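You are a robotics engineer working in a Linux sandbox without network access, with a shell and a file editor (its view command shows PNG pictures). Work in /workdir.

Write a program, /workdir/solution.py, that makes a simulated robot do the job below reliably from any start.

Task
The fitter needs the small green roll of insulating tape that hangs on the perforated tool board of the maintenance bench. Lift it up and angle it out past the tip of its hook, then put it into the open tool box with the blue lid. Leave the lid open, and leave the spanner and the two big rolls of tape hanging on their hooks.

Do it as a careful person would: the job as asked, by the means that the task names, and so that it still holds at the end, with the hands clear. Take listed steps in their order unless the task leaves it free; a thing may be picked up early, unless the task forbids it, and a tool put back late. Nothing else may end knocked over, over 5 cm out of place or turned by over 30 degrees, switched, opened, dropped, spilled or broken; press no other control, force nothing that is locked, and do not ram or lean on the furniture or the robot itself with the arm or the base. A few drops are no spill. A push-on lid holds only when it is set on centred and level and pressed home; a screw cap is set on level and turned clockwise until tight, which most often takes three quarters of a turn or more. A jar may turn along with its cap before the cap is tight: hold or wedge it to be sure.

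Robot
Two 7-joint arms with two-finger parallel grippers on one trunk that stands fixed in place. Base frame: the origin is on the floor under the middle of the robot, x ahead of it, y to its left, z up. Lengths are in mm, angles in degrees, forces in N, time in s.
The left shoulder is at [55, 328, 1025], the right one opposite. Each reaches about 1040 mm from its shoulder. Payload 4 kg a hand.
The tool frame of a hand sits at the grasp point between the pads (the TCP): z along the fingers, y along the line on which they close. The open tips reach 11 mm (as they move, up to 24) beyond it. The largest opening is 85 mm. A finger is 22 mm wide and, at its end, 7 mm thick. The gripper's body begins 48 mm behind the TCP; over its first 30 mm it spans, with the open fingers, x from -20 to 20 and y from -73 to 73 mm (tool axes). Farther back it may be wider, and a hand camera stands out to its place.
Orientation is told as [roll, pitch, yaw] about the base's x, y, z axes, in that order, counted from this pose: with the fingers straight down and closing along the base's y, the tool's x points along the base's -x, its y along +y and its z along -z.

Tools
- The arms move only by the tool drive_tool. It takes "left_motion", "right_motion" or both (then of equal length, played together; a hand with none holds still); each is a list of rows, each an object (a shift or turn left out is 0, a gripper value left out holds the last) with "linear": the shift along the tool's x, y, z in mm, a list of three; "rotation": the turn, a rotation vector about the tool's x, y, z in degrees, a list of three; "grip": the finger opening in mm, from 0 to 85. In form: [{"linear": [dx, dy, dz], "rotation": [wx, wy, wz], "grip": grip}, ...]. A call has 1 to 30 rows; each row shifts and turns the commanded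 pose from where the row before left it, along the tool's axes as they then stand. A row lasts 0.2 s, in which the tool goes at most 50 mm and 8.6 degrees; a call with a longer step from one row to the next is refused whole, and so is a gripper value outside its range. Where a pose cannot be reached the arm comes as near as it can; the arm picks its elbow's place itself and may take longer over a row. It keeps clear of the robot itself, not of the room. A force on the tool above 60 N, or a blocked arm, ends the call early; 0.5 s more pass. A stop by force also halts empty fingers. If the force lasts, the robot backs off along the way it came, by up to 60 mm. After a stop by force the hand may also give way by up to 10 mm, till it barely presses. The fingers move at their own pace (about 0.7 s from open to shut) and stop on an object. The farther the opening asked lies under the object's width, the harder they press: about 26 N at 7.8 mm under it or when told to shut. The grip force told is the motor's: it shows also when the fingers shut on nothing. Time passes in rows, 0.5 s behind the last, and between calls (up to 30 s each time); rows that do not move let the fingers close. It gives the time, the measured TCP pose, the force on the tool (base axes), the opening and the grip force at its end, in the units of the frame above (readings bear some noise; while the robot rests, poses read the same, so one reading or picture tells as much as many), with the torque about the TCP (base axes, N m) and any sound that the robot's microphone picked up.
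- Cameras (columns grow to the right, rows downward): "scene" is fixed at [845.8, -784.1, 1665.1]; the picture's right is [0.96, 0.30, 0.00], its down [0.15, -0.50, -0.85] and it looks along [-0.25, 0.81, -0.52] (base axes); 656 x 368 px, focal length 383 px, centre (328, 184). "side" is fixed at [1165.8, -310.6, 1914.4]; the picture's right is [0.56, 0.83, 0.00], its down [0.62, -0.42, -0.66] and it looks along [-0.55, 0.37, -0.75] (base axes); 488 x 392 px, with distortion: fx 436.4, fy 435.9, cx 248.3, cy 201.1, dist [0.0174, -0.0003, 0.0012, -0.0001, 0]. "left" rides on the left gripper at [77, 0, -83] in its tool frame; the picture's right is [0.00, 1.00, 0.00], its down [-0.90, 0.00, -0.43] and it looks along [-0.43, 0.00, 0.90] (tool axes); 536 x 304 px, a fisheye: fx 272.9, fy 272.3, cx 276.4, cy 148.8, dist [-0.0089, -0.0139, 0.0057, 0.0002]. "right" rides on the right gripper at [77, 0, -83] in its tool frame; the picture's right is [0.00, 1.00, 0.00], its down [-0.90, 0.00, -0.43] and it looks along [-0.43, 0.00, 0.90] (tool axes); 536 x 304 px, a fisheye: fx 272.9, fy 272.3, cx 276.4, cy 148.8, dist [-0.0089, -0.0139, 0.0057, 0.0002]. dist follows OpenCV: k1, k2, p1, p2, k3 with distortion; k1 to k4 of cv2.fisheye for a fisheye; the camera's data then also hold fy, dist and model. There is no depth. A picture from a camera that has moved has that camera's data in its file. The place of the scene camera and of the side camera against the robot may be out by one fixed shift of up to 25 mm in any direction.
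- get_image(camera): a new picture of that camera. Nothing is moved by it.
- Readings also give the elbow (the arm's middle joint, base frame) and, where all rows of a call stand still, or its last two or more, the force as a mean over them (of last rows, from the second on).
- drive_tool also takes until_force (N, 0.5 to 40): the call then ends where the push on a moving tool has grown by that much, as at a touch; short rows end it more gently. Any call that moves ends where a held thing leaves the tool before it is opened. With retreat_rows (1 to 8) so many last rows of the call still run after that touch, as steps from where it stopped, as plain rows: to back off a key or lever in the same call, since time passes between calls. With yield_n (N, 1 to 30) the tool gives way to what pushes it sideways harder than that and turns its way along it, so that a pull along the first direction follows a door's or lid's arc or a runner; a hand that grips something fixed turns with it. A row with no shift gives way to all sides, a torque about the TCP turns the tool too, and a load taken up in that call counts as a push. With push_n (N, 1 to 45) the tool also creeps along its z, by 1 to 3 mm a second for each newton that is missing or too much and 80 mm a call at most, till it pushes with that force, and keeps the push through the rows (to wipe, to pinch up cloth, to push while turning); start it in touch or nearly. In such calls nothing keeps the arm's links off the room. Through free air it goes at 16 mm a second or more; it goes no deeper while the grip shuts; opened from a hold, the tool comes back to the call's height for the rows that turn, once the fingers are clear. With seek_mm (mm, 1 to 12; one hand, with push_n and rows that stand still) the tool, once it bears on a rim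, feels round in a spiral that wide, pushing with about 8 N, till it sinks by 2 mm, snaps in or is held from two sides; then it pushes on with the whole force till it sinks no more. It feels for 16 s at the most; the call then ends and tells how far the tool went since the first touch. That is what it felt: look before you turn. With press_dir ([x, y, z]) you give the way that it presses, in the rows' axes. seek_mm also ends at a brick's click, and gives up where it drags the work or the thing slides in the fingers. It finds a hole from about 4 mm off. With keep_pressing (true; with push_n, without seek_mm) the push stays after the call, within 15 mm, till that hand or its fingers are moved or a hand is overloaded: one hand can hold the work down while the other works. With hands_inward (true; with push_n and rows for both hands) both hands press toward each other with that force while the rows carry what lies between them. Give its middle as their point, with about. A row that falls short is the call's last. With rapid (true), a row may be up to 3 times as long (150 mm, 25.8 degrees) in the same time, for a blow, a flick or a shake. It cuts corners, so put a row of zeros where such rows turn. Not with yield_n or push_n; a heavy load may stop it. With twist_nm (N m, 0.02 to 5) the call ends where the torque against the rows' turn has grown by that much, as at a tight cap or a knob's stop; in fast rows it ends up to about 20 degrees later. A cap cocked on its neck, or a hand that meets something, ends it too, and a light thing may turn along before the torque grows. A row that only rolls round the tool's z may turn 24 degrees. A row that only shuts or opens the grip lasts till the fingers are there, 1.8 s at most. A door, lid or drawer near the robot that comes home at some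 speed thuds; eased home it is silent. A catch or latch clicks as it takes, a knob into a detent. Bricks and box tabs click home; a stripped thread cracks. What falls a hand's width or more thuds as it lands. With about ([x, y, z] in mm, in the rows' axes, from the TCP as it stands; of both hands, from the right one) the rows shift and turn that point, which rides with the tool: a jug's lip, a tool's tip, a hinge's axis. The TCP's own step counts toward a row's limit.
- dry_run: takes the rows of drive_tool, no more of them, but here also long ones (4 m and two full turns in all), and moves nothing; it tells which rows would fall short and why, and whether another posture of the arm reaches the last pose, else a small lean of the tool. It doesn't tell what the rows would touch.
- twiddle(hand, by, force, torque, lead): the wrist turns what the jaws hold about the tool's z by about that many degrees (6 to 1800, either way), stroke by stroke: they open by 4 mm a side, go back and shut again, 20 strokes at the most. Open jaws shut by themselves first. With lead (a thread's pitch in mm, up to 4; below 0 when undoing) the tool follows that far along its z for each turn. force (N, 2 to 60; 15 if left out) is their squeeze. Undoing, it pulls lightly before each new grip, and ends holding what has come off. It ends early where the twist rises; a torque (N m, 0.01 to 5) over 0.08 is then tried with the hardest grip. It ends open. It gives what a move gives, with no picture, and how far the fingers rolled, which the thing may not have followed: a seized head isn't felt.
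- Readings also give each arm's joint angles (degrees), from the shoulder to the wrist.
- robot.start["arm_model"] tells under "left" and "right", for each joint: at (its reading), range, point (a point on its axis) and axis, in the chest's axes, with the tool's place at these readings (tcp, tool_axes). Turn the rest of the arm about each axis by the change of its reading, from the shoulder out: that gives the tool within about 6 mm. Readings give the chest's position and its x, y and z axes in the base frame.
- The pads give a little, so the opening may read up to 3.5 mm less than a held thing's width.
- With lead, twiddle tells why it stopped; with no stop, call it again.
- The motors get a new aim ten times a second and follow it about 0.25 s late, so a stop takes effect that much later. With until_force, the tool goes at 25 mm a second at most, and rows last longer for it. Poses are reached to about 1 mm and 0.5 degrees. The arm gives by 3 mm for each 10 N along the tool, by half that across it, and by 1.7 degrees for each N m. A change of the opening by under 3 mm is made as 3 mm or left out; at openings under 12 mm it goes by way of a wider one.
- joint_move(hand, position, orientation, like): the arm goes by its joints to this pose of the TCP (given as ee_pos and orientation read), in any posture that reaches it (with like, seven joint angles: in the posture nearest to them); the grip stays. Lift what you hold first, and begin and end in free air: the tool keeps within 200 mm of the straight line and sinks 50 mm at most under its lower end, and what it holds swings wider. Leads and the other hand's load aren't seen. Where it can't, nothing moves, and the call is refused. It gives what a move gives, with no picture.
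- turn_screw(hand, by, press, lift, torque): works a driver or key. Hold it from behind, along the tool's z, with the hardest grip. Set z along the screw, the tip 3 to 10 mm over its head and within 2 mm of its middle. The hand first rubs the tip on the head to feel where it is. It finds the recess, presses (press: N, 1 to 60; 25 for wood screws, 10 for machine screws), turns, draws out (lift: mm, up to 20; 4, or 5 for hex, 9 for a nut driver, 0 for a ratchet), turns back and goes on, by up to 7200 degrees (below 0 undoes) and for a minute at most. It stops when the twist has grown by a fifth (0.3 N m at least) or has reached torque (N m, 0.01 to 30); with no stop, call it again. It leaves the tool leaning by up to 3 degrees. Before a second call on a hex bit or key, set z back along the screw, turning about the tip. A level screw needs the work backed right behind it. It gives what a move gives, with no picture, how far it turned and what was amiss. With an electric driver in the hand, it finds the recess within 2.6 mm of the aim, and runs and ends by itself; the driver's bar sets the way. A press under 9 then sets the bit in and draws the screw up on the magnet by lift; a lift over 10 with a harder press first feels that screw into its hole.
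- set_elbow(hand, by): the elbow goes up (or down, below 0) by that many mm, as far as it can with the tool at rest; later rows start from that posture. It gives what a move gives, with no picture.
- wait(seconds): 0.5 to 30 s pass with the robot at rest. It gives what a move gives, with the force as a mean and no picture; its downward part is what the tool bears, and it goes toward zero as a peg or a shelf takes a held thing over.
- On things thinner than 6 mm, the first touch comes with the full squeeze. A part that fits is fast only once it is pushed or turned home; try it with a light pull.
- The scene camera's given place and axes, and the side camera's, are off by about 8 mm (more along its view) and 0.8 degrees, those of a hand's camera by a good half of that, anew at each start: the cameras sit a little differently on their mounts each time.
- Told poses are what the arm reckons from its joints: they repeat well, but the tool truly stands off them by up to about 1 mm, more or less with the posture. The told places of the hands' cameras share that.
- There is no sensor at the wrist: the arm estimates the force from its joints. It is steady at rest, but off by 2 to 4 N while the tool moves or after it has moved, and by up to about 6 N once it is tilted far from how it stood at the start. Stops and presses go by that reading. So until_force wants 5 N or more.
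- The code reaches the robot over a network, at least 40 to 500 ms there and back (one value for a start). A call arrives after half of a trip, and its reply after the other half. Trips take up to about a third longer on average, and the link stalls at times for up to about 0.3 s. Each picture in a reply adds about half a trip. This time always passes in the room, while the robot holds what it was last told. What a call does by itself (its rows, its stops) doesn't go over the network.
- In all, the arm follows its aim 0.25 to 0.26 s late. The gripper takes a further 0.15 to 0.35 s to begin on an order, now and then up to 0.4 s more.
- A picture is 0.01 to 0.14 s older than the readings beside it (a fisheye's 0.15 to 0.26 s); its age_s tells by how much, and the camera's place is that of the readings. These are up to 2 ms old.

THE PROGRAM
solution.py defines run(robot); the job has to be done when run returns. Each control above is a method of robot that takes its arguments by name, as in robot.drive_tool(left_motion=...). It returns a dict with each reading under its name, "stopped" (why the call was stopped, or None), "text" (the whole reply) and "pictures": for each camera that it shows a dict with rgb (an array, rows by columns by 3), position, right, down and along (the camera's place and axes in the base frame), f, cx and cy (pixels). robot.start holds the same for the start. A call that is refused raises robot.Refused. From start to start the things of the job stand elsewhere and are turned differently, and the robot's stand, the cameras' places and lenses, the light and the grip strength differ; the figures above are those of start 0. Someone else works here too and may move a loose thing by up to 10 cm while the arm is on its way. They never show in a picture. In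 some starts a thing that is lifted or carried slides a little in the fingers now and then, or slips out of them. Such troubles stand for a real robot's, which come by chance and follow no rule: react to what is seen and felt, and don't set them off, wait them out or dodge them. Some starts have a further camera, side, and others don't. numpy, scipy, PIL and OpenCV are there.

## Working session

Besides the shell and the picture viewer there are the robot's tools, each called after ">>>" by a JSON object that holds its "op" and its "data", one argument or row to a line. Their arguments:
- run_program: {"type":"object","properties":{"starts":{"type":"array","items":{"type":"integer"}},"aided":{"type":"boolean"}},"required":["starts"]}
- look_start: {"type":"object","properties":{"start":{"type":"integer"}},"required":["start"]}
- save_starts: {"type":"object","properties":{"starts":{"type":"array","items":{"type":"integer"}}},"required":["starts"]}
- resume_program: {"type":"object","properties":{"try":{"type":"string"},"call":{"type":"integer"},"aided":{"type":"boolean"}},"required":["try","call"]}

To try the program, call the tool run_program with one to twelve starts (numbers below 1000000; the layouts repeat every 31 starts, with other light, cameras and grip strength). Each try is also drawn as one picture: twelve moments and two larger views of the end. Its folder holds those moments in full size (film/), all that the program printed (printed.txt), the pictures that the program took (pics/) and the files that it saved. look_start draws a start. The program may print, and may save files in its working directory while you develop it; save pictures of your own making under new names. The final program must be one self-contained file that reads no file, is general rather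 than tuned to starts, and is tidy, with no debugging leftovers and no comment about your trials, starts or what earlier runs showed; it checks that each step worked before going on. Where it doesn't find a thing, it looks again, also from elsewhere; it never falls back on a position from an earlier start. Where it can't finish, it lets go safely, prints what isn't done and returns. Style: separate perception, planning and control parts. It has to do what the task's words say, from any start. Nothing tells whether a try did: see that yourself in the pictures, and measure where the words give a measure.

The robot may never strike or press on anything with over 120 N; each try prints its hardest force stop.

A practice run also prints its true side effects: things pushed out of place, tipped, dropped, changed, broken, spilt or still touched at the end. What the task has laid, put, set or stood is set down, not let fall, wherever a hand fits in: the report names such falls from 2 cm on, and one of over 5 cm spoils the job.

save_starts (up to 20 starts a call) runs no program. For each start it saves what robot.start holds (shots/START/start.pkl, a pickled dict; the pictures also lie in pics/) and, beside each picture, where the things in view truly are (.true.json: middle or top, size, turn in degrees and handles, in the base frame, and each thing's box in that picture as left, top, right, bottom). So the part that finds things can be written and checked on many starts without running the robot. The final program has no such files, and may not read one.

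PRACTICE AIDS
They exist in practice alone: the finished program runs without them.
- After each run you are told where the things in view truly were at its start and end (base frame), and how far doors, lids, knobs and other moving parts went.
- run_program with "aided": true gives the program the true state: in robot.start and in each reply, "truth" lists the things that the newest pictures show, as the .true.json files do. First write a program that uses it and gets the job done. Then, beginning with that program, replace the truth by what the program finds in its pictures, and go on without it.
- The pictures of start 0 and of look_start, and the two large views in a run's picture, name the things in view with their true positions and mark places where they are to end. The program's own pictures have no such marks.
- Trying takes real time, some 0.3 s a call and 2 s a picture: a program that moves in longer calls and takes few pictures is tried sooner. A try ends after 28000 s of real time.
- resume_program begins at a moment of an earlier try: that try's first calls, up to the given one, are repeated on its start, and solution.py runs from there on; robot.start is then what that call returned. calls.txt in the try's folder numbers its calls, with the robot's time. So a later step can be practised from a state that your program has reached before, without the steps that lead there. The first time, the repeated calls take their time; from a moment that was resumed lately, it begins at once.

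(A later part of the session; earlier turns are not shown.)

```bash
cd /workdir; cat runs/008_start1/full.txt | cut -c1-220; tail -1 m0.txt
```

```text
survey [ 586.3 -228.9  820. ] -177.0
   6.5 joint r [ 566.6  -75.8 1146.4] q [-121.  -32.  -96.   85.  -73.   85.  -69.] F [ 1.2 -1.7 -1.4] o 85.1  dq 0.5 gap 66  
   11.3 joint r [ 702.5   61.6 1244.8] q [-133.  -43. -114.   81. -125.   76.    9.] F [-1.4 -1.7 -0.9] o 85.1  dq 2.2 gap 113  
hanging_roll err [1.1 2.9 1.7] yaw -0.5 shifts {'right': array([3. , 3.8, 2.7])}
   16.1 joint r [ 628.   -63.8 1245.9] q [-133.  -30. -104.   71.  -81.   86.  -30.] F [-1.2 -1.1  0.3] o 85.1  dq 1.6 gap 101  
   19.1 joint r [ 531.6 -334.9 1283.1] q [-134.  -18.  -94.   61.  -38.   95.  -68.] F [ 2.7 -0.3 -1.7] o 85.1  dq 3.5 gap 70  
   20.2 joint r [ 518.4 -363.8 1286. ] q [-135.  -17.  -94.   60.  -34.   96.  -70.] F [ 0.9  0.3 -2.7] o 85.1  dq 2.5 gap 74  
   21.2 joint r [ 501.5 -392.8 1273.2] q [-136.  -20.  -90.   61.  -32.   98.  -67.] F [ 1.3  0.3 -1.6] o 85.1  dq 1.8 gap 69  
inspect_box box err [ 0.6 -1.5] 1.0
   33.6 joint l [ 587.  194. 1089.] q [30. 29. -5. 70. 36. 83. 94.] F [0.2 0.  0.7] o 85.1  dq 0.2 gap 63  
   34.8 joint l [ 597.6  191.4 1084.5] q [32. 30. -3. 70. 39. 81. 87.] F [ 0.7 -0.7  1.7] o 85.1  dq 0.5 gap 67  
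   38.0 joint l [ 669.6  178.  1106.4] q [44. 37.  9. 72. 59. 74. 38.] F [0.9 1.5 0.4] o 85.1  dq 0.6 gap 93  
   41.3 joint l [ 715.3   95.2 1154. ] q [ 56.  44.  20.  74.  79.  68. -11.] F [ 1.8 -0.8 -1.5] o 85.1  dq 0.3 gap 138  
   42.7 joint l [ 733.6  158.8 1219.6] q [ 53.  43.  25.  71.  81.  69. -22.] F [ 2.8  0.3 -0.5] o 85.1  dq 1.3 gap 124  
box_has_moved False
hanging_roll err [ 0.3 -1.4  0.6] yaw -0.5 shifts {'right': array([2.4, 3.4, 3.7]), 'left': array([-4.1,  0.9,  2.2])}
   46.8 drive l [ 779.3  205.5 1220.3] q [ 46.  44.  25.  69.  82.  63. -22.] F [ 4.6 -0.7 -1.5] o 85.1  gap 79  
hanging_roll err [ 0.2 -1.3  0.2] yaw -0.5 shifts {'right': array([2.4, 3.4, 3.7]), 'left': array([-3.8,  0.9,  2.7])}
seize left gap 50 merit 120 slant 50 z [7.7 6.4 0. ] qend [43. 44. 18. 46. 64. 69. -9.]
   52.0 drive l [ 828.3  257.2 1222.1] q [ 39.  46.  26.  65.  82.  56. -20.] F [ 2.4  0.7 -0.8] o 85.1  gap 27  
   54.0 drive l [ 828.2  257.1 1222. ] q [ 39.  46.  26.  65.  82.  56. -20.] F [ 2.3  0.6 -0.8] o 59.9  gap 26  
   59.5 drive l [ 826.   195.7 1265.3] q [36. 46. 16. 41. 63. 66. -6.] F [ 2.4 -1.  -1.7] o 59.9  gap 61  
   61.1 drive l [ 785.5  151.8 1266.8] q [43. 44. 16. 45. 64. 70. -8.] F [ 3.1  0.7 -2.2] o 59.9  gap 99  
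box_has_moved False
inspect_hold c [-5.4  0.2  9.8] ax [-7.6 -0.2  6.5] true [-6.4 -0.6 11. ]
   65.7 joint l [ 776.3   63.7 1200.1] q [ 45.  45.  12.  46.  57.  66. -15.] F [ 1.1 -2.9  1.7] o 48.5  dq 25.1 gap 126 stopped (left hand): the held thing left the tool; the commanded pose is now the measured one 
Setback: the roll has slipped out of the fingers.
box_has_moved False
   71.4 joint l [ 758.5  104.4 1090.3] q [ 42.  49.  16.  46.  40.  72. -74.] F [-0.1 -1.1  1. ] o 48.5  dq 1.8 gap 121  
   75.2 joint l [721.4 130.7 993. ] q [  40.   54.   19.   45.   24.   78. -133.] F [1.5 0.  0.7] o 48.5  dq 2.3 gap 114  
inspect_loose_roll Roll(centre=array([791.5, 230.5, 828.5]), axis=array([ 0.,  0., -1.]))
find_loose_roll Roll(centre=array([791.5, 230.5, 828.5]), axis=array([ 0.,  0., -1.]))
box_has_moved False
   85.4 joint l [743.1 166.7 972.9] q [ 37.  55.  14.  50.  35.  73. -92.] F [-0.5  0.   0.2] o 48.5  dq 0.4 gap 71  
   87.3 drive l [743.5 166.  973.2] q [ 37.  55.  14.  50.  35.  73. -92.] F [-0.1 -0.5  0.2] o 85.1  gap 73  
box_has_moved False
   91.6 drive l [767.8 199.1 904.1] q [ 34.  59.  15.  54.  35.  64. -94.] F [1.9 1.4 1.8] o 85.1  gap 38  
seize left gap 18 merit 110 slant 45 z [ 4.2  5.7 -7.1] qend [ 37.  55.  14.  50.  35.  73. -92.]
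   96.7 drive l [789.3 226.8 842.7] q [ 31.  65.  16.  53.  35.  58. -96.] F [1.4 0.3 0.3] o 85.1  gap 8  
   98.4 drive l [789.2 226.1 843.5] q [ 31.  65.  16.  53.  35.  58. -96.] F [-0.2 -0.4  0.7] o 62.2  gap 7  
   101.6 drive l [743.5 165.4 973.6] q [ 37.  55.  16.  50.  34.  72. -91.] F [ 1.2 -0.4 -0.2] o 62.2  gap 72  
box_has_moved False
inspect_hold c [-6.1 -0.5 13.1] ax [-6.9  0.1  7.3] true [-5.  -0.6 13.8]
   107.5 joint l [ 725.6 -106.  1063.1] q [ 48.  48.   5.  50.  42.  54. -54.] F [ 0.9 -0.2 -1. ] o 62.2  dq 1.4 gap 76  
   108.7 joint l [ 695.  -154.3 1048.1] q [ 50.  48.   1.  51.  41.  52. -49.] F [ 2.   1.1 -0.6] o 62.2  dq 1.1 gap 61  
   110.0 joint l [ 621.6 -242.1 1023. ] q [ 52.  47.  -5.  55.  40.  46. -40.] F [ 1.2 -0.5 -1. ] o 62.2  dq 0.4 gap 51  
box_has_moved False
lay left gap 17 merit 24 slant 43 z [ 6.6 -2.3 -7.2] qend [ 57.  57.   6.  67.  48.  27. -60.]
inspect_hold c [-5.7  0.2 12.3] ax [-7.  -0.1  7.1] true [-5.8 -1.7 13.5]
   119.4 drive l [ 622.2 -242.8  861.7] q [ 57.  57.   6.  66.  46.  27. -57.] F [ 0.2 -0.4  0.7] o 62.2  gap -2  
   122.8 drive l [ 621.5 -242.6  851.6] q [ 58.  58.   8.  67.  46.  26. -59.] F [-0.3 -0.5  1.4] o 62.2  gap -13 stopped in row 14 (left hand): the force on the tool changed by as much as was asked; the commanded pose n
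   124.6 drive l [ 621.8 -242.3  851.8] q [ 58.  58.   7.  66.  46.  26. -58.] F [ 0.7 -1.   0.7] o 77.0  gap -13  
   126.2 drive l [ 621.3 -242.1  877.1] q [ 57.  56.   5.  66.  45.  29. -55.] F [1.8 0.5 0. ] o 77.0  gap 16  
   128.9 drive l [ 621.2 -242.  1022.9] q [ 53.  47.  -3.  55.  38.  45. -40.] F [0.9 2.  1.7] o 77.0  gap 52  
   130.5 drive l [ 620.6 -241.2 1022.7] q [ 53.  47.  -3.  56.  39.  45. -40.] F [0.6 1.3 1.7] o 85.1  gap 52  
lay true [628.0, -240.0, 833.0] tilt 180
box_has_moved False
Done: the roll lies in the tool box.
30 1 FAIL calls 34 travel 424 carry 573 mingap 45 11s | take r sl 35 gap 60; slip to bench [  84. -412.] box [-150. -142.] flat; Setback: the roll has slipped out of the fingers.; Setback: the roll is out of reach.; Not done: the roll is not in the tool box (too many setbacks).
```

View /workdir/runs/008_start1/film.png

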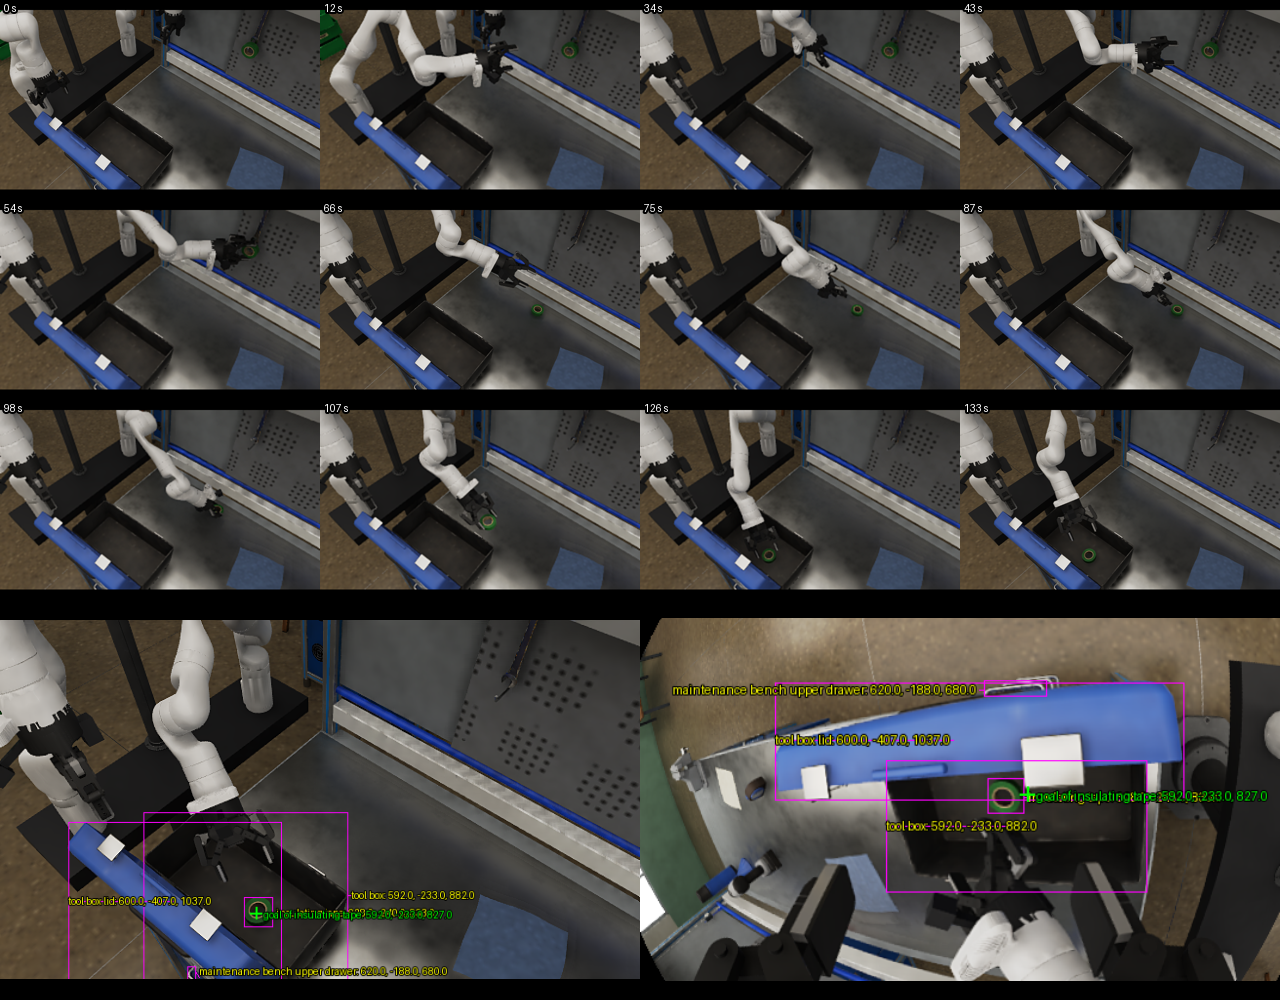

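View /workdir/runs/008_start4/film.png

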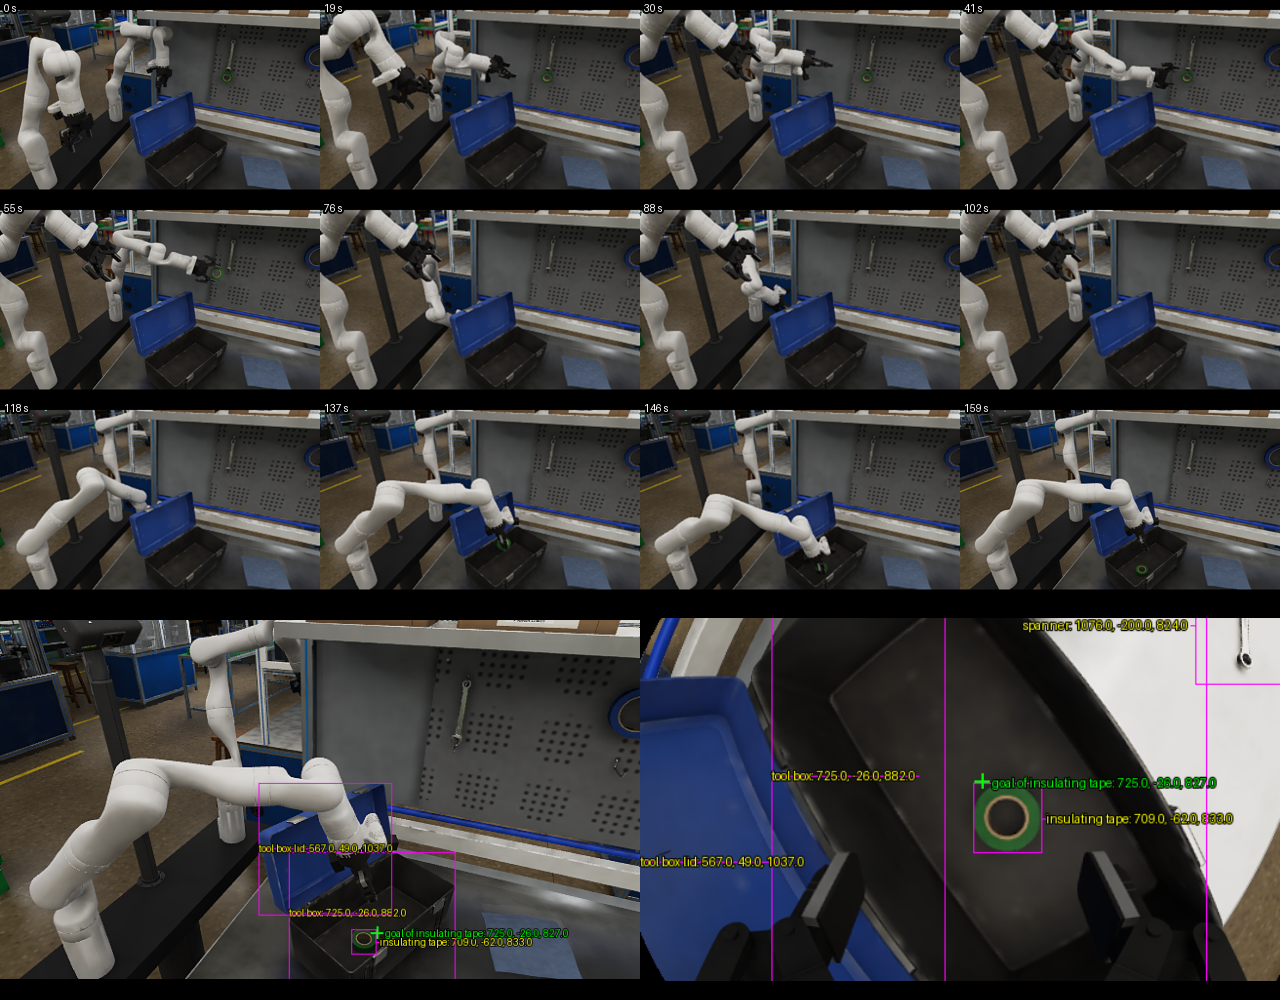

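```bash
cd /workdir; cat runs/008_start4/full.txt | cut -c1-200; grep -h -B1 -A8 '"spanner"' shots/*/pics/*.true.json | tr -d '\n ' | grep -o '"name":"spanner[^}]*' | cut -c1-90 | sort | uniq -c | sort -rn | head -30
```

```text
survey [722.9 -32.7 820. ] 63.6
   4.6 joint l [ 426.8  179.6 1170.3] q [  3.  10. -59.  92.  49.  91. 125.] F [-0.2  2.1 -0.1] o 85.2  dq 2.9 gap 79  
   5.8 joint l [ 465.3  147.2 1220.3] q [  6.  10. -58.  88.  57.  89. 122.] F [-2.5  0.9 -0.1] o 85.2  dq 0.4 gap 63  
   7.9 joint l [ 622.5  161.8 1303.7] q [ 27.  22. -30.  75.  84.  87. 111.] F [-0.3  1.3  0.7] o 85.2  dq 1.8 gap 76  
   8.9 joint l [ 633.2  181.7 1307.7] q [ 27.  24. -28.  72.  86.  90. 108.] F [-1.8  1.4  1.4] o 85.2  dq 0.3 gap 71  
   10.0 joint l [ 657.1  189.5 1279.4] q [ 28.  31. -26.  64.  84.  94. 103.] F [-0.8  1.4  2.1] o 85.2  dq 0.8 gap 55  
hanging_roll err [2.3 1.5 1.5] yaw -0.9 shifts {'left': array([1.5, 2.1, 1. ])}
   13.0 joint r [ 374.1 -352.2 1141.8] q [-109.  -19.  -73.   89.  -22.   95. -136.] F [-0.9  0.  -0.3] o 85.2  dq 1.0 gap 48  
   14.3 joint r [ 375.1 -365.6 1152.5] q [-106.  -16.  -70.   89.  -21.   93. -126.] F [0.2 0.9 1.2] o 85.2  dq 0.3 gap 61  
   15.8 joint r [ 396.7 -346.  1181.3] q [ -99.  -13.  -70.   85.  -21.   93. -112.] F [-1.8  1.9  0.6] o 85.2  dq 1.1 gap 75  
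   19.0 joint r [ 443.6 -269.2 1282.3] q [-77.  -5. -62.  71. -25.  92. -64.] F [-2.8  2.1 -0.8] o 85.2  dq 4.7 gap 127  
   22.4 joint r [ 454.9 -190.9 1384.6] q [-64.  -0. -59.  58. -32.  93. -12.] F [-1.8  4.  -1.7] o 85.2  dq 1.8 gap 72  
inspect_box box err [-3.2  0.4] 0.1
   29.6 joint l [ 633.4  182.6 1310.4] q [ 33.  26. -20.  68.  83.  92.  77.] F [0.3 0.7 1.2] o 85.2  dq 1.4 gap 77  
   34.1 joint l [ 704.9  212.3 1265.4] q [36. 25.  0. 83. 89. 66.  3.] F [-1.1  0.4  3. ] o 85.2  dq 1.4 gap 50  
   35.8 joint l [ 719.9  225.8 1239.7] q [ 37.  25.   6.  87.  90.  59. -16.] F [-0.3  0.4  2.8] o 85.2  dq 0.3 gap 24  
box_has_moved False
hanging_roll err [-0.4  1.3 -0.2] yaw -0.9 shifts {'left': array([1.8, 1.3, 1.6]), 'right': array([ 0.7,  0.3, -2.1])}
   40.3 drive l [ 771.2  266.9 1230.7] q [ 31.  29.   8.  83.  92.  51. -16.] F [-1.8  2.1  1.1] o 85.2  gap 29  
hanging_roll err [-0.8  0.8 -0.3] yaw -0.9 shifts {'left': array([1.7, 1.4, 1.5]), 'right': array([ 0.7,  0.3, -2.1])}
seize left gap 25 merit 25 slant 60 z [ 8.6  4.9 -1.5] qend [28. 29.  1. 66. 70. 54. -4.]
   45.1 drive l [ 824.9  310.2 1222.8] q [ 24.  33.   9.  77.  93.  44. -14.] F [-0.8 -0.1  1.6] o 85.2  gap 23  
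   47.0 drive l [ 824.7  310.6 1222.5] q [ 24.  33.  10.  77.  94.  44. -15.] F [-0.3  0.1  2.7] o 62.0  gap 22  
   52.9 drive l [ 824.8  251.3 1266.7] q [22. 32.  0. 61. 69. 49. -1.] F [0.5 0.9 1.4] o 62.0  gap 59  
   54.7 drive l [ 776.8  212.4 1274.4] q [28. 28.  0. 66. 70. 54. -5.] F [0.8 1.7 0.6] o 62.0  gap 79  
box_has_moved False
inspect_hold c [-5.3  0.5 11.6] ax [-8.5  0.4  5.2] true [-3.8 -0.1 11.1]
   61.7 joint l [ 551.2  137.4 1277. ] q [ 47.   9.  -5.  85.  63.  73. -50.] F [0.1 0.3 1. ] o 62.0  dq 4.7 gap 90  
   63.1 joint l [ 455.1  194.6 1193. ] q [ 57.   2.   4.  98.  50.  80. -62.] F [0.4 0.2 1.8] o 61.2  dq 2.4 gap 86  
   65.6 joint l [ 431.7  164.  1074.5] q [ 58.  16.   5.  99.  42.  81. -97.] F [0.7 2.  0.7] o 61.2  dq 0.6 gap 67  
   67.9 joint l [ 436.2  158.1 1017.7] q [  57.   27.    4.   95.   40.   83. -126.] F [-1.5  1.   1.9] o 61.2  dq 0.6 gap 40  
lay left gap 40 merit 39 slant 59 z [ 3.5  6.4 -6.8] qend [  57.   44.    5.  104.   44.   63. -143.]
inspect_hold c [-6.3 -0.5 10.7] ax [-8.7  0.3  5. ] true [-5.  -0.1 10.7]
   76.2 drive l [436.4 159.5 857.1] q [  58.   43.    6.  105.   43.   63. -142.] F [-0.7  2.2  2. ] o 61.2  gap -7  
   79.3 drive l [436.1 157.8 847.3] q [  58.   44.    6.  104.   43.   62. -142.] F [0.2 0.1 2.3] o 61.2  gap -17 stopped in row 13 (left hand): the force on the tool changed by as much as was asked; 
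   80.9 drive l [436.  157.8 847.3] q [  58.   44.    6.  104.   43.   62. -142.] F [0.5 0.2 1.7] o 76.0  gap -17  
   82.5 drive l [435.9 157.9 871.9] q [  58.   41.    6.  104.   42.   65. -140.] F [ 0.7  1.4 -1.5] o 76.0  gap 34  
   85.3 drive l [ 436.2  157.5 1018.2] q [  58.   27.    6.   95.   39.   82. -125.] F [ 0.2  1.9 -0.1] o 76.0  gap 40  
   86.8 drive l [ 436.   157.4 1018. ] q [  58.   27.    6.   96.   40.   82. -126.] F [-0.9  1.9  0.4] o 84.8  gap 40  
lay true [437.0, 160.0, 829.0] tilt 180
box_has_moved False
   96.5 joint l [ 229.8  346.4 1116.6] q [ 46. -16. -15. 122.  32.  98. -90.] F [1.  0.7 2.5] o 84.8  dq 1.8 gap 53  
   99.0 joint l [ 237.   504.1 1145.2] q [ 40. -20.  24. 113.  42.  99. -93.] F [ 0.6 -0.8  1. ] o 84.8  dq 4.4 gap 61  
   101.7 joint l [ 273.7  647.4 1271.4] q [  47.  -22.   46.   89.   57.   99. -107.] F [-0.9  1.3  2. ] o 84.8  dq 3.7 gap 61  
   104.5 joint r [ 467.4   -4.8 1269.8] q [-23.  15. -62.  70.  -9.  69. -14.] F [-1.6  2.9 -1.3] o 85.2  dq 2.0 gap 85  
   107.0 joint r [ 258.5  244.3 1150.1] q [ 16.  31. -70.  83.  16.  44. -18.] F [-0.8  3.4 -0.8] o 85.2  dq 1.2 gap 111  
   108.8 joint r [424.5 128.  989.8] q [ 22.  36. -47.  81.  27.  56.  -2.] F [-1.1  1.7  0.2] o 85.2  dq 1.6 gap 32  
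box_has_moved False
   112.8 drive r [432.2 143.6 912.6] q [ 25.  42. -42.  85.  31.  47.  -5.] F [-1.6  0.2 -1.3] o 85.2  gap 49  
seize right gap 33 merit 124 slant 18 z [ 1.2  2.9 -9.5] qend [ 21.  37. -49.  81.  29.  57.  -3.]
   117.8 drive r [436.2 158.1 843.6] q [ 29.  48. -36.  86.  35.  39.  -8.] F [-1.5  1.5  0.7] o 85.2  gap 6  
   119.5 drive r [435.9 157.7 844.4] q [ 29.  48. -36.  86.  35.  39.  -8.] F [-0.8  0.4  0.9] o 60.8  gap 6  
   122.7 drive r [425.1 128.4 990.5] q [ 22.  36. -46.  81.  26.  56.  -2.] F [-2.6  2.1 -2.5] o 60.5  gap 32  
box_has_moved False
inspect_hold c [-6.1 -0.2 22.2] ax [-3.7  0.1  9.3] true [-4.3  0.  21.7]
   127.3 joint r [ 444.   203.6 1128.6] q [ 27.  29. -40.  71.  20.  51.  -6.] F [-1.3  3.8 -0.3] o 60.5  dq 1.1 gap 66  
   128.4 joint r [ 485.5  205.1 1224.5] q [ 27.  26. -38.  63.  18.  52. -12.] F [-3.1  4.3 -2.4] o 60.5  dq 0.9 gap 85  
   129.4 joint r [ 522.6  178.5 1251.7] q [ 25.  25. -36.  59.  18.  54. -13.] F [-1.7  5.6 -2.2] o 60.5  dq 1.4 gap 77  
   130.3 joint r [ 569.9  128.3 1274.5] q [ 22.  24. -34.  55.  17.  57. -13.] F [-2.3  5.6 -1.5] o 60.1  dq 1.1 gap 72  
   131.4 joint r [ 603.    74.  1322.6] q [ 15.  24. -35.  49.  14.  62.  -6.] F [-1.5  5.8 -4.8] o 60.1  dq 2.3 gap 80  
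   133.6 joint r [ 685.1  -42.  1260.3] q [  1.  32. -41.  44.  13.  69.   4.] F [-2.2  5.2 -2. ] o 60.1  dq 1.9 gap 105  
   135.2 joint r [ 719.4  -80.  1044.2] q [  0.  46. -38.  50.  18.  67.  -4.] F [-1.5  1.7 -0.8] o 60.1  dq 0.5 gap 75  
   137.0 joint r [ 708.7  -65.5 1032.8] q [  1.  47. -40.  50.  17.  68.  -0.] F [-0.6  2.4 -0.7] o 60.1  dq 0.4 gap 69  
box_has_moved False
lay right gap 20 merit 26 slant 22 z [ 2.4  3.3 -9.1] qend [ -1.  55. -36.  68.  21.  44.  -1.]
inspect_hold c [-7.   0.1 22.1] ax [-3.8  0.2  9.3] true [-7.5  0.3 22.9]
   145.9 drive r [707.5 -66.8 871.6] q [ -1.  54. -36.  68.  20.  45.   0.] F [-1.2  2.9 -0.2] o 60.1  gap -3  
   149.1 drive r [709.6 -66.2 862.8] q [ -1.  55. -35.  68.  20.  43.  -0.] F [-1.6  2.9  0.4] o 60.1  gap -12 stopped in row 13 (right hand): the force on the tool changed by as much as was asked; th
   150.7 drive r [709.6 -66.2 862.8] q [ -1.  55. -35.  68.  20.  43.  -0.] F [-1.6  2.7 -0.1] o 76.8  gap -13  
   152.3 drive r [710.1 -65.7 887.7] q [ -1.  53. -36.  67.  19.  46.  -0.] F [-1.2  2.9 -0.3] o 76.8  gap 23  
   154.8 drive r [ 707.9  -65.3 1032.5] q [  2.  46. -37.  51.  15.  67.   1.] F [-1.1  2.8 -1.1] o 76.8  gap 69  
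   156.4 drive r [ 708.2  -65.8 1031.4] q [  2.  47. -37.  51.  15.  67.   1.] F [-1.   2.8 -0.9] o 85.2  gap 68  
lay true [709.0, -62.0, 833.0] tilt 180
box_has_moved False
Done: the roll lies in the tool box.
     40 "name":"spanner","centre":[781.0,240.0,1330.0],"size":[174.0,30.0,9.0],"yaw":-104.0,"tilt"
     28 "name":"spanner","centre":[831.0,340.0,1330.0],"size":[174.0,30.0,9.0],"yaw":-104.0,"tilt"
     28 "name":"spanner","centre":[831.0,290.0,1330.0],"size":[174.0,30.0,9.0],"yaw":-104.0,"tilt"
     16 "name":"spanner","centre":[781.0,290.0,1330.0],"size":[174.0,30.0,9.0],"yaw":-104.0,"tilt"
      4 "name":"spanner","centre":[731.0,390.0,1330.0],"size":[174.0,30.0,9.0],"yaw":-104.0,"tilt"
      4 "name":"spanner","centre":[681.0,440.0,1330.0],"size":[174.0,30.0,9.0],"yaw":-104.0,"tilt"
```

>>> {"op": "run_program", "data": {
  "starts": [8,9,10,12,13,17,22,24],
  "aided": true
}}

```text
start 8: the program ran to its end; ended at 76 s after 44 calls; force stops 0; side effects: none; picture: runs/009_start8/film.png
truly, at the start (base frame, mm): insulating tape middle [832.0, 170.0, 1220.0], turned 170.0 degrees; tool box middle [792.0, -207.0, 881.0], turned -90.0 degrees
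truly, at the end (base frame, mm): insulating tape middle [816.0, -66.0, 833.0], turned 165.0 degrees; tool box middle [792.0, -207.0, 882.0], turned -90.0 degrees; tool box lid middle [967.0, -208.0, 1037.0], turned to 105.0 degrees (shut 0.0, open 105.0); workshop cloth middle [1101.0, -47.0, 820.0], its own corners [[1025.0, -169.0, 821.0], [1218.0, -127.0, 821.0], [1176.0, 68.0, 821.0], [983.0, 26.0, 821.0]], 100% lying open; spanner middle [831.0, 190.0, 1330.0], turned -104.0 degrees
truly, parts that move: tool box lid turns from 0 (shut) to 105 (open) degrees: 105 at the start, 105 to 105 on the way, 105 at the end
Done: the roll lies in the tool box.

start 9: the program ran to its end; ended at 78 s after 45 calls; force stops 0; side effects: none; picture: runs/009_start9/film.png
truly, at the start (base frame, mm): insulating tape middle [433.0, 814.0, 1220.0], turned -145.0 degrees; tool box middle [851.0, 524.0, 881.0], turned -132.0 degrees
truly, at the end (base frame, mm): insulating tape middle [840.0, 492.0, 833.0], turned 118.0 degrees; tool box middle [851.0, 524.0, 882.0], turned -132.0 degrees; tool box lid middle [980.0, 407.0, 1037.0], turned to 105.0 degrees (shut 0.0, open 105.0); workshop cloth middle [777.0, 852.0, 820.0], its own corners [[809.0, 711.0, 821.0], [915.0, 878.0, 821.0], [748.0, 985.0, 821.0], [642.0, 819.0, 821.0]], 100% lying open; spanner middle [1105.0, 752.0, 824.0], turned 60.0 degrees; maintenance bench upper drawer middle [607.0, 341.0, 680.0], slid to 0.0 (shut 0.0, open 416.0)
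truly, parts that move: tool box lid turns from 0 (shut) to 105 (open) degrees: 105 at the start, 105 to 105 on the way, 105 at the end; maintenance bench upper drawer slides from 0 (shut) to 416 (open) mm: 0 at the start, 0 to 0 on the way, 0 at the end; maintenance bench second drawer slides from 0 (shut) to 416 (open) mm: -0 at the start, -0 to -0 on the way, -0 at the end
Done: the roll lies in the tool box.

start 10: the program ran to its end; ended at 99 s after 53 calls; force stops 0; side effects: none; picture: runs/009_start10/film.png
truly, at the start (base frame, mm): insulating tape middle [782.0, 270.0, 1220.0], turned 170.0 degrees; tool box middle [701.0, -313.0, 881.0], turned 2.0 degrees; spanner middle [781.0, 290.0, 1330.0], turned -104.0 degrees; tool box lid middle [696.0, -138.0, 1037.0], turned to 105.0 degrees (shut 0.0, open 105.0)
truly, at the end (base frame, mm): insulating tape middle [669.0, -303.0, 833.0], turned 137.0 degrees; tool box middle [701.0, -313.0, 882.0], turned 2.0 degrees; tool box lid middle [696.0, -138.0, 1037.0], turned to 105.0 degrees (shut 0.0, open 105.0); maintenance bench upper drawer middle [570.0, -188.0, 680.0], slid to 0.0 (shut 0.0, open 416.0)
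truly, parts that move: tool box lid turns from 0 (shut) to 105 (open) degrees: 105 at the start, 105 to 105 on the way, 105 at the end; maintenance bench upper drawer slides from 0 (shut) to 416 (open) mm: 0 at the start, 0 to 0 on the way, 0 at the end; maintenance bench second drawer slides from 0 (shut) to 416 (open) mm: -0 at the start, -0 to -0 on the way, -0 at the end
Done: the roll lies in the tool box.

start 12: the program ran to its end; ended at 115 s after 55 calls; force stops 0; side effects: none; picture: runs/009_start12/film.png
truly, at the start (base frame, mm): insulating tape middle [832.0, 270.0, 1220.0], turned 170.0 degrees; tool box middle [572.0, -259.0, 881.0], turned 25.0 degrees; tool box lid middle [497.0, -101.0, 1037.0], turned to 105.0 degrees (shut 0.0, open 105.0); spanner middle [831.0, 290.0, 1330.0], turned -104.0 degrees
truly, at the end (base frame, mm): insulating tape middle [592.0, -241.0, 833.0], turned 170.0 degrees; tool box middle [572.0, -259.0, 882.0], turned 25.0 degrees; tool box lid middle [497.0, -101.0, 1037.0], turned to 105.0 degrees (shut 0.0, open 105.0); maintenance bench upper drawer middle [620.0, -188.0, 680.0], slid to 0.0 (shut 0.0, open 416.0); twentieth assembly cell service door middle [-26.0, 1165.0, 1609.0], turned to 0.0 degrees (shut 0.0, open 95.0)
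truly, parts that move: tool box lid turns from 0 (shut) to 105 (open) degrees: 105 at the start, 105 to 105 on the way, 105 at the end; twentieth assembly cell service door turns from 0 (shut) to 95 (open) degrees: 0 at the start, 0 to 0 on the way, 0 at the end; maintenance bench upper drawer slides from 0 (shut) to 416 (open) mm: 0 at the start, 0 to 0 on the way, 0 at the end; maintenance bench second drawer slides from 0 (shut) to 416 (open) mm: -0 at the start, -0 to -0 on the way, -0 at the end; maintenance bench third drawer slides from 0 (shut) to 416 (open) mm: 0 at the start, 0 to 0 on the way, 0 at the end
Done: the roll lies in the tool box.

start 13: the program ran to its end; ended at 103 s after 57 calls; force stops 0; side effects: none; picture: runs/009_start13/film.png
truly, at the start (base frame, mm): insulating tape middle [832.0, 270.0, 1220.0], turned 170.0 degrees; tool box middle [659.0, -234.0, 881.0], turned 36.0 degrees; tool box lid middle [556.0, -93.0, 1037.0], turned to 105.0 degrees (shut 0.0, open 105.0); spanner middle [831.0, 290.0, 1330.0], turned -104.0 degrees
truly, at the end (base frame, mm): insulating tape middle [593.0, -275.0, 833.0], turned 116.0 degrees; tool box middle [659.0, -234.0, 882.0], turned 36.0 degrees; tool box lid middle [556.0, -93.0, 1037.0], turned to 105.0 degrees (shut 0.0, open 105.0); maintenance bench upper drawer middle [620.0, -188.0, 680.0], slid to 0.0 (shut 0.0, open 416.0)
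truly, parts that move: tool box lid turns from 0 (shut) to 105 (open) degrees: 105 at the start, 105 to 105 on the way, 105 at the end; maintenance bench upper drawer slides from 0 (shut) to 416 (open) mm: 0 at the start, 0 to 0 on the way, 0 at the end; maintenance bench second drawer slides from 0 (shut) to 416 (open) mm: -0 at the start, -0 to -0 on the way, -0 at the end
Done: the roll lies in the tool box.

start 17: the program ran to its end; ended at 97 s after 49 calls; force stops 0; side effects: none; picture: runs/009_start17/film.png
truly, at the start (base frame, mm): insulating tape middle [682.0, 420.0, 1220.0], turned 170.0 degrees; tool box middle [322.0, -13.0, 881.0], turned 77.0 degrees; spanner middle [681.0, 440.0, 1330.0], turned -104.0 degrees; tool box lid middle [152.0, 25.0, 1037.0], turned to 105.0 degrees (shut 0.0, open 105.0)
truly, at the end (base frame, mm): insulating tape middle [286.0, -77.0, 833.0], turned -21.0 degrees; tool box middle [322.0, -13.0, 882.0], turned 77.0 degrees; tool box lid middle [152.0, 25.0, 1037.0], turned to 105.0 degrees (shut 0.0, open 105.0); maintenance bench upper drawer middle [470.0, -38.0, 680.0], slid to 0.0 (shut 0.0, open 416.0); sealed sensor carton middle [450.0, 355.0, 1615.0], turned 1.0 degrees
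truly, parts that move: tool box lid turns from 0 (shut) to 105 (open) degrees: 105 at the start, 105 to 105 on the way, 105 at the end; maintenance bench upper drawer slides from 0 (shut) to 416 (open) mm: 0 at the start, 0 to 0 on the way, 0 at the end; maintenance bench second drawer slides from 0 (shut) to 416 (open) mm: -0 at the start, -0 to -0 on the way, -0 at the end
Done: the roll lies in the tool box.

start 22: the program ran to its end; ended at 155 s after 84 calls; force stops 0; side effects: none; picture: runs/009_start22/film.png
truly, at the start (base frame, mm): insulating tape middle [832.0, 170.0, 1220.0], turned 170.0 degrees; tool box middle [841.0, -267.0, 881.0], turned -92.0 degrees
truly, at the end (base frame, mm): insulating tape middle [875.0, -127.0, 833.0], turned 174.0 degrees; tool box middle [841.0, -267.0, 882.0], turned -92.0 degrees; tool box lid middle [1016.0, -274.0, 1037.0], turned to 105.0 degrees (shut 0.0, open 105.0); workshop cloth middle [1101.0, -47.0, 820.0], its own corners [[1025.0, -169.0, 821.0], [1218.0, -127.0, 821.0], [1176.0, 68.0, 821.0], [983.0, 26.0, 821.0]], 100% lying open; spanner middle [831.0, 190.0, 1330.0], turned -104.0 degrees
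truly, parts that move: tool box lid turns from 0 (shut) to 105 (open) degrees: 105 at the start, 105 to 105 on the way, 105 at the end; maintenance bench upper drawer slides from 0 (shut) to 416 (open) mm: 0 at the start, 0 to 0 on the way, 0 at the end; maintenance bench second drawer slides from 0 (shut) to 416 (open) mm: -0 at the start, -0 to -0 on the way, -0 at the end
Setback: the roll has slipped out of the fingers.
Done: the roll lies in the tool box.

start 24: the program ran to its end; ended at 110 s after 57 calls; force stops 0; side effects: none; picture: runs/009_start24/film.png
truly, at the start (base frame, mm): insulating tape middle [782.0, 320.0, 1220.0], turned 170.0 degrees; tool box middle [710.0, -155.0, 881.0], turned -1.0 degrees
truly, at the end (base frame, mm): insulating tape middle [676.0, -164.0, 833.0], turned 77.0 degrees; tool box middle [710.0, -155.0, 882.0], turned -1.0 degrees; tool box lid middle [712.0, 20.0, 1037.0], turned to 105.0 degrees (shut 0.0, open 105.0); maintenance bench upper drawer middle [570.0, -138.0, 680.0], slid to 0.0 (shut 0.0, open 416.0); spanner middle [1050.0, -200.0, 824.0], turned 15.0 degrees
truly, parts that move: tool box lid turns from 0 (shut) to 105 (open) degrees: 105 at the start, 105 to 105 on the way, 105 at the end; maintenance bench upper drawer slides from 0 (shut) to 416 (open) mm: 0 at the start, 0 to 0 on the way, 0 at the end; maintenance bench second drawer slides from 0 (shut) to 416 (open) mm: -0 at the start, -0 to -0 on the way, -0 at the end
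Done: the roll lies in the tool box.
```

```bash
cd /workdir; cat runs/009_start22/full.txt | cut -c1-190; grep -h -E "box err|REFUSED|MOVED|^lay|^seize" runs/009_*/full.txt | cut -c1-150
```

```text
survey [ 847.9 -265.3  820. ] -90.0
   3.8 joint r [ 472.5 -307.7 1152.2] q [-118.  -17.  -83.   90.  -40.   85. -121.] F [-0.6  0.4  0.4] o 85.1  dq 0.9 gap 68  
   8.5 joint r [ 644.3  -89.  1235.5] q [-134.  -21. -118.   86.  -80.   64.  -48.] F [ 0.  -1.1  0.6] o 85.1  dq 0.6 gap 83  
   10.9 joint r [ 688.6  -23.4 1272.5] q [-138.  -26. -126.   84.  -99.   60.  -19.] F [-0.9 -0.5  1.1] o 85.1  dq 6.1 gap 98  
hanging_roll err [-0.1  0.4  0.4] yaw 0.2 shifts {'right': array([  3.8,  -0.7, -14.9])}
   16.8 joint r [ 765.7 -132.  1214. ] q [-137.  -30. -121.   88. -105.   42.   33.] F [-0.7  0.7  3.1] o 85.1  dq 5.7 gap 112  
   20.5 joint r [ 787.3 -266.5 1149.8] q [-137.  -34. -119.   93. -107.   23.   84.] F [-1.1  0.4  3.2] o 85.1  dq 8.3 gap 127  
   21.5 joint r [ 787.4 -266.5 1150. ] q [-137.  -34. -119.   93. -107.   22.   84.] F [-1.2  0.3  3.2] o 85.1  dq 8.2 gap 127  
   22.6 joint r [ 787.4 -266.5 1150. ] q [-137.  -34. -119.   93. -107.   22.   84.] F [-1.   0.6  3.1] o 85.1  dq 8.2 gap 127  
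   25.2 joint r [ 775.  -259.1 1267.5] q [-140.  -29. -112.   79.  -84.   44.   51.] F [-0.5  0.5  0.8] o 85.1  dq 3.2 gap 124  
   27.9 joint r [ 703.1 -338.7 1330.4] q [-146.  -22. -108.   64.  -58.   64.   18.] F [-0.9  0.9  2. ] o 85.1  dq 2.7 gap 126  
inspect_box box err [-2.6  2.8] -0.9
   36.8 joint r [ 744.3  -88.5 1253.1] q [-139.  -36. -109.   74.  -99.   70.   16.] F [-0.7 -2.1  2.6] o 85.1  dq 1.7 gap 111  
   39.9 joint r [ 751.2   41.4 1220.1] q [-133.  -50. -112.   84. -140.   74.   13.] F [-0.9 -2.2  2.8] o 85.1  dq 1.1 gap 99  
box_has_moved False
hanging_roll err [-0.1  1.3  0.4] yaw 0.2 shifts {'right': array([  3.5,  -0.6, -15.1])}
   45.4 drive r [ 789.9   99.8 1219.7] q [-133.  -55. -114.   71. -142.   64.    8.] F [-1.8 -0.5  2.4] o 85.1  gap 85  
hanging_roll err [-0.8 -0.2 -0.1] yaw 0.2 shifts {'right': array([  3.6,  -0.6, -15. ])}
seize right gap 58 merit 91 slant 40 z [6.4 7.7 0. ] qend [-139.  -49. -108.   57. -115.   66.   -5.]
   51.0 drive r [ 828.9  157.2 1221.1] q [-136.  -60. -115.   54. -142.   54.    1.] F [-3.1 -1.   3.1] o 85.1  gap 28  
   53.0 drive r [ 828.8  157.4 1221.4] q [-136.  -60. -115.   54. -142.   54.    1.] F [-3.3 -0.7  2.6] o 59.9  gap 26  
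   58.7 drive r [ 827.8   95.9 1266.2] q [-142.  -55. -105.   42. -117.   61.  -16.] F [-0.4  0.3  0.7] o 59.9  gap 61  
   60.7 drive r [ 794.9   45.8 1266.2] q [-139.  -50. -104.   56. -117.   68.   -7.] F [-1.1 -1.3  1.8] o 59.9  gap 73  
box_has_moved False
inspect_hold c [-5.6  0.4 10.9] ax [-6.4  0.4  7.7] true [-5.4 -0.2 11.6]
   67.8 joint r [ 864.9   26.9 1197.8] q [-154.  -59. -110.   35. -118.   69.   29.] F [-1.5 -0.4  1.9] o 59.9  dq 2.2 gap 66  
   REFUSED joint_move was refused: it found no way there; nothing moved
   70.1 joint r [ 878.6  -42.3 1131.5] q [-161.  -63. -106.   30. -114.   76.   46.] F [-0.3 -0.7  1.2] o 48.1  dq 3.5 gap 52 stopped (right hand): the held thing left the tool; the commande
Setback: the roll has slipped out of the fingers.
box_has_moved False
   77.4 joint r [ 828.1  -26.7 1091.4] q [-157.  -61. -111.   38. -105.   82.   -5.] F [ 0.6  0.5 -0.8] o 48.5  dq 2.4 gap 67  
   79.8 joint r [ 807.4  -50.9 1059.2] q [-154.  -60. -108.   42.  -98.   84.  -32.] F [-1.3 -0.8  2.2] o 48.5  dq 1.2 gap 65  
   82.3 joint r [ 782.5  -81.4 1033.9] q [-151.  -60. -105.   47.  -92.   86.  -61.] F [ 2.3 -1.1  1.1] o 48.5  dq 0.2 gap 54  
inspect_loose_roll Roll(centre=array([878.9,  83.5, 828.2]), axis=array([ 0.,  0., -1.]))
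find_loose_roll Roll(centre=array([878.9,  83.5, 828.2]), axis=array([ 0.,  0., -1.]))
box_has_moved False
   89.1 joint r [ 713.2   26.9 1084.8] q [-144.  -55. -109.   56. -100.   91.  -53.] F [0.2 0.9 1.3] o 48.5  dq 0.6 gap 77  
   93.7 joint r [ 757.3   71.  1018.4] q [-127.  -60. -105.   72. -108.   62.   17.] F [-0.7 -0.4  0.8] o 48.5  dq 0.8 gap 68  
   96.0 joint r [775.7  61.4 980.7] q [-122.  -66. -102.   75. -110.   52.   42.] F [-0.7  1.   0.9] o 48.5  dq 0.9 gap 50  
   97.8 joint r [790.8  45.3 962.2] q [-121.  -70.  -99.   75. -111.   47.   56.] F [-1.9  1.3  1.2] o 48.5  dq 1.0 gap 40  
   99.8 drive r [790.7  45.5 962.2] q [-121.  -70.  -99.   75. -111.   47.   56.] F [-1.9  1.2  1.4] o 85.1  gap 40  
box_has_moved False
   105.4 drive r [833.7  61.8 897.6] q [-126.  -77. -102.   65. -114.   42.   52.] F [-0.2 -0.5  1.7] o 85.1  gap 26  
seize right gap 28 merit 80 slant 55 z [ 7.5  3.2 -5.7] qend [-121.  -69. -101.   75. -110.   45.   56.]
   111.0 drive r [874.2  79.3 843. ] q [-132.  -84. -103.   52. -113.   37.   46.] F [-1.1  0.1  2.5] o 85.1  gap 7  
   113.1 drive r [873.9  79.7 842.9] q [-132.  -84. -104.   52. -114.   37.   46.] F [-1.7 -0.2  2.6] o 61.0  gap 7  
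   116.5 drive r [789.6  42.1 962.2] q [-121.  -70.  -99.   76. -111.   47.   56.] F [ 0.7  0.3 -1.5] o 61.0  gap 39  
box_has_moved False
inspect_hold c [-8.9 -0.2 11.7] ax [-8.  -0.1  6. ] true [-8.1 -0.1 11.2]
   122.7 joint r [ 798.5    5.2 1058.4] q [-134.  -57. -106.   68. -103.   62.   60.] F [-0.5  0.8 -0.9] o 61.0  dq 1.0 gap 72  
   125.6 joint r [ 864.9  -39.4 1088. ] q [-166.  -66. -115.   24. -110.   80.   72.] F [0.1 2.7 1.4] o 61.0  dq 0.7 gap 68  
   127.9 joint r [ 872.3 -125.7 1026.8] q [-168.  -68. -106.   22. -104.   83.   74.] F [-0.4 -1.3  1.1] o 61.0  dq 1.8 gap 44  
box_has_moved False
lay right gap 13 merit -7 slant 53 z [ 4.3  5.2 -7.4] qend [-161.  -78. -107.   42. -110.   76.   93.]
inspect_hold c [-8.2  0.6 10.8] ax [-8.1  0.   5.8] true [-8.6 -0.  11.4]
   139.5 drive r [ 871.  -124.9  866.6] q [-160.  -77. -108.   42. -109.   75.   92.] F [-1.3  1.1  1. ] o 61.0  gap 1  
   143.2 drive r [ 872.  -125.   855.9] q [-161.  -78. -109.   42. -109.   75.   93.] F [-0.2  1.2  2.7] o 61.0  gap -9 stopped in row 14 (right hand): the force on the tool changed by as mu
   145.1 drive r [ 872.1 -125.   855.9] q [-161.  -78. -109.   42. -109.   75.   93.] F [-0.2  1.4  2. ] o 75.8  gap -9  
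   146.9 drive r [ 871.9 -124.8  880.7] q [-161.  -76. -108.   41. -108.   76.   91.] F [0.  1.9 1.9] o 75.8  gap 13  
   149.9 drive r [ 873.  -127.  1026.8] q [-169.  -68. -106.   21. -104.   83.   73.] F [-0.3  0.9  1. ] o 75.8  gap 43  
   151.7 drive r [ 873.  -126.6 1027.1] q [-169.  -68. -106.   21. -104.   83.   73.] F [-0.2  0.8  0.8] o 85.1  gap 44  
lay true [875.0, -127.0, 833.0] tilt 180
box_has_moved False
Done: the roll lies in the tool box.
inspect_box box err [3.3 0.4] -0.2
seize right gap 47 merit 120 slant 50 z [7.7 6.3 0. ] qend [-116.  -48. -103.   66. -109.   42.  -11.]
lay right gap 20 merit 24 slant 49 z [ 5.9  2.  -7.8] qend [-144.  -63. -103.  109. -108.   72.  115.]
lay true [669.0, -303.0, 833.0] tilt 180
inspect_box box err [-3.3  2.3] -0.4
seize right gap 27 merit 93 slant 55 z [8.2 5.7 0. ] qend [-122.  -47. -118.   58.  -98.   28.  -14.]
lay right gap 21 merit 19 slant 54 z [ 3.   3.1 -9. ] qend [-145.  -47. -119.  104.  -78.   63.  128.]
lay true [592.0, -241.0, 833.0] tilt 180
inspect_box box err [-0.8  1.1] -0.7
seize right gap 30 merit 97 slant 55 z [8.2 5.7 0. ] qend [-131.  -42. -140.   57.  -83.   19.  -14.]
lay right gap 21 merit 17 slant 54 z [ 2.7  0.9 -9.6] qend [-145.  -45. -123.   99.  -61.   52.   40.]
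lay true [593.0, -275.0, 833.0] tilt 180
inspect_box box err [ 1.2 -2. ] 0.9
seize left gap 29 merit 116 slant 40 z [ 6.4  7.6 -1.1] qend [ 13.  23. -29.  75.  80.  86. -10.]
lay left gap 15 merit 22 slant 39 z [-4.3 -4.6 -7.7] qend [  7.  50. -44. 105. -12.  38. 105.]
lay true [286.0, -77.0, 833.0] tilt 180
inspect_box box err [-2.6  2.8] -0.9
seize right gap 58 merit 91 slant 40 z [6.4 7.7 0. ] qend [-139.  -49. -108.   57. -115.   66.   -5.]
   REFUSED joint_move was refused: it found no way there; nothing moved
seize right gap 28 merit 80 slant 55 z [ 7.5  3.2 -5.7] qend [-121.  -69. -101.   75. -110.   45.   56.]
lay right gap 13 merit -7 slant 53 z [ 4.3  5.2 -7.4] qend [-161.  -78. -107.   42. -110.   76.   93.]
lay true [875.0, -127.0, 833.0] tilt 180
inspect_box box err [-0.4 -0.8] 0.2
seize left gap 50 merit 115 slant 50 z [ 7.6  6.4 -1.3] qend [57. 36. 50. 61. 36. 56. 10.]
lay left gap 20 merit 25 slant 49 z [ 5.8 -2.  -7.9] qend [ 56.  56.  24.  68.  -4.  24. -10.]
lay true [676.0, -164.0, 833.0] tilt 180
inspect_box box err [-2.  -1.2] -0.1
seize right gap 55 merit 113 slant 45 z [7.1 7.1 0. ] qend [-134.  -49. -105.   61. -115.   59.   -5.]
lay right gap 14 merit 15 slant 43 z [ 3.6  5.8 -7.3] qend [-151.  -80. -100.   55. -119.   84.   89.]
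lay true [816.0, -66.0, 833.0] tilt 180
inspect_box box err [-3.2  3.8] -0.3
seize left gap 43 merit 125 slant 35 z [-1.8  9.8  0. ] qend [  9.  27.  31.  75.  62.  76. -16.]
lay left gap 21 merit 25 slant 35 z [ 5.1  3.1 -8. ] qend [ -2.  56.   8.  63.  18.  29. -20.]
lay true [840.0, 492.0, 833.0] tilt 180
```

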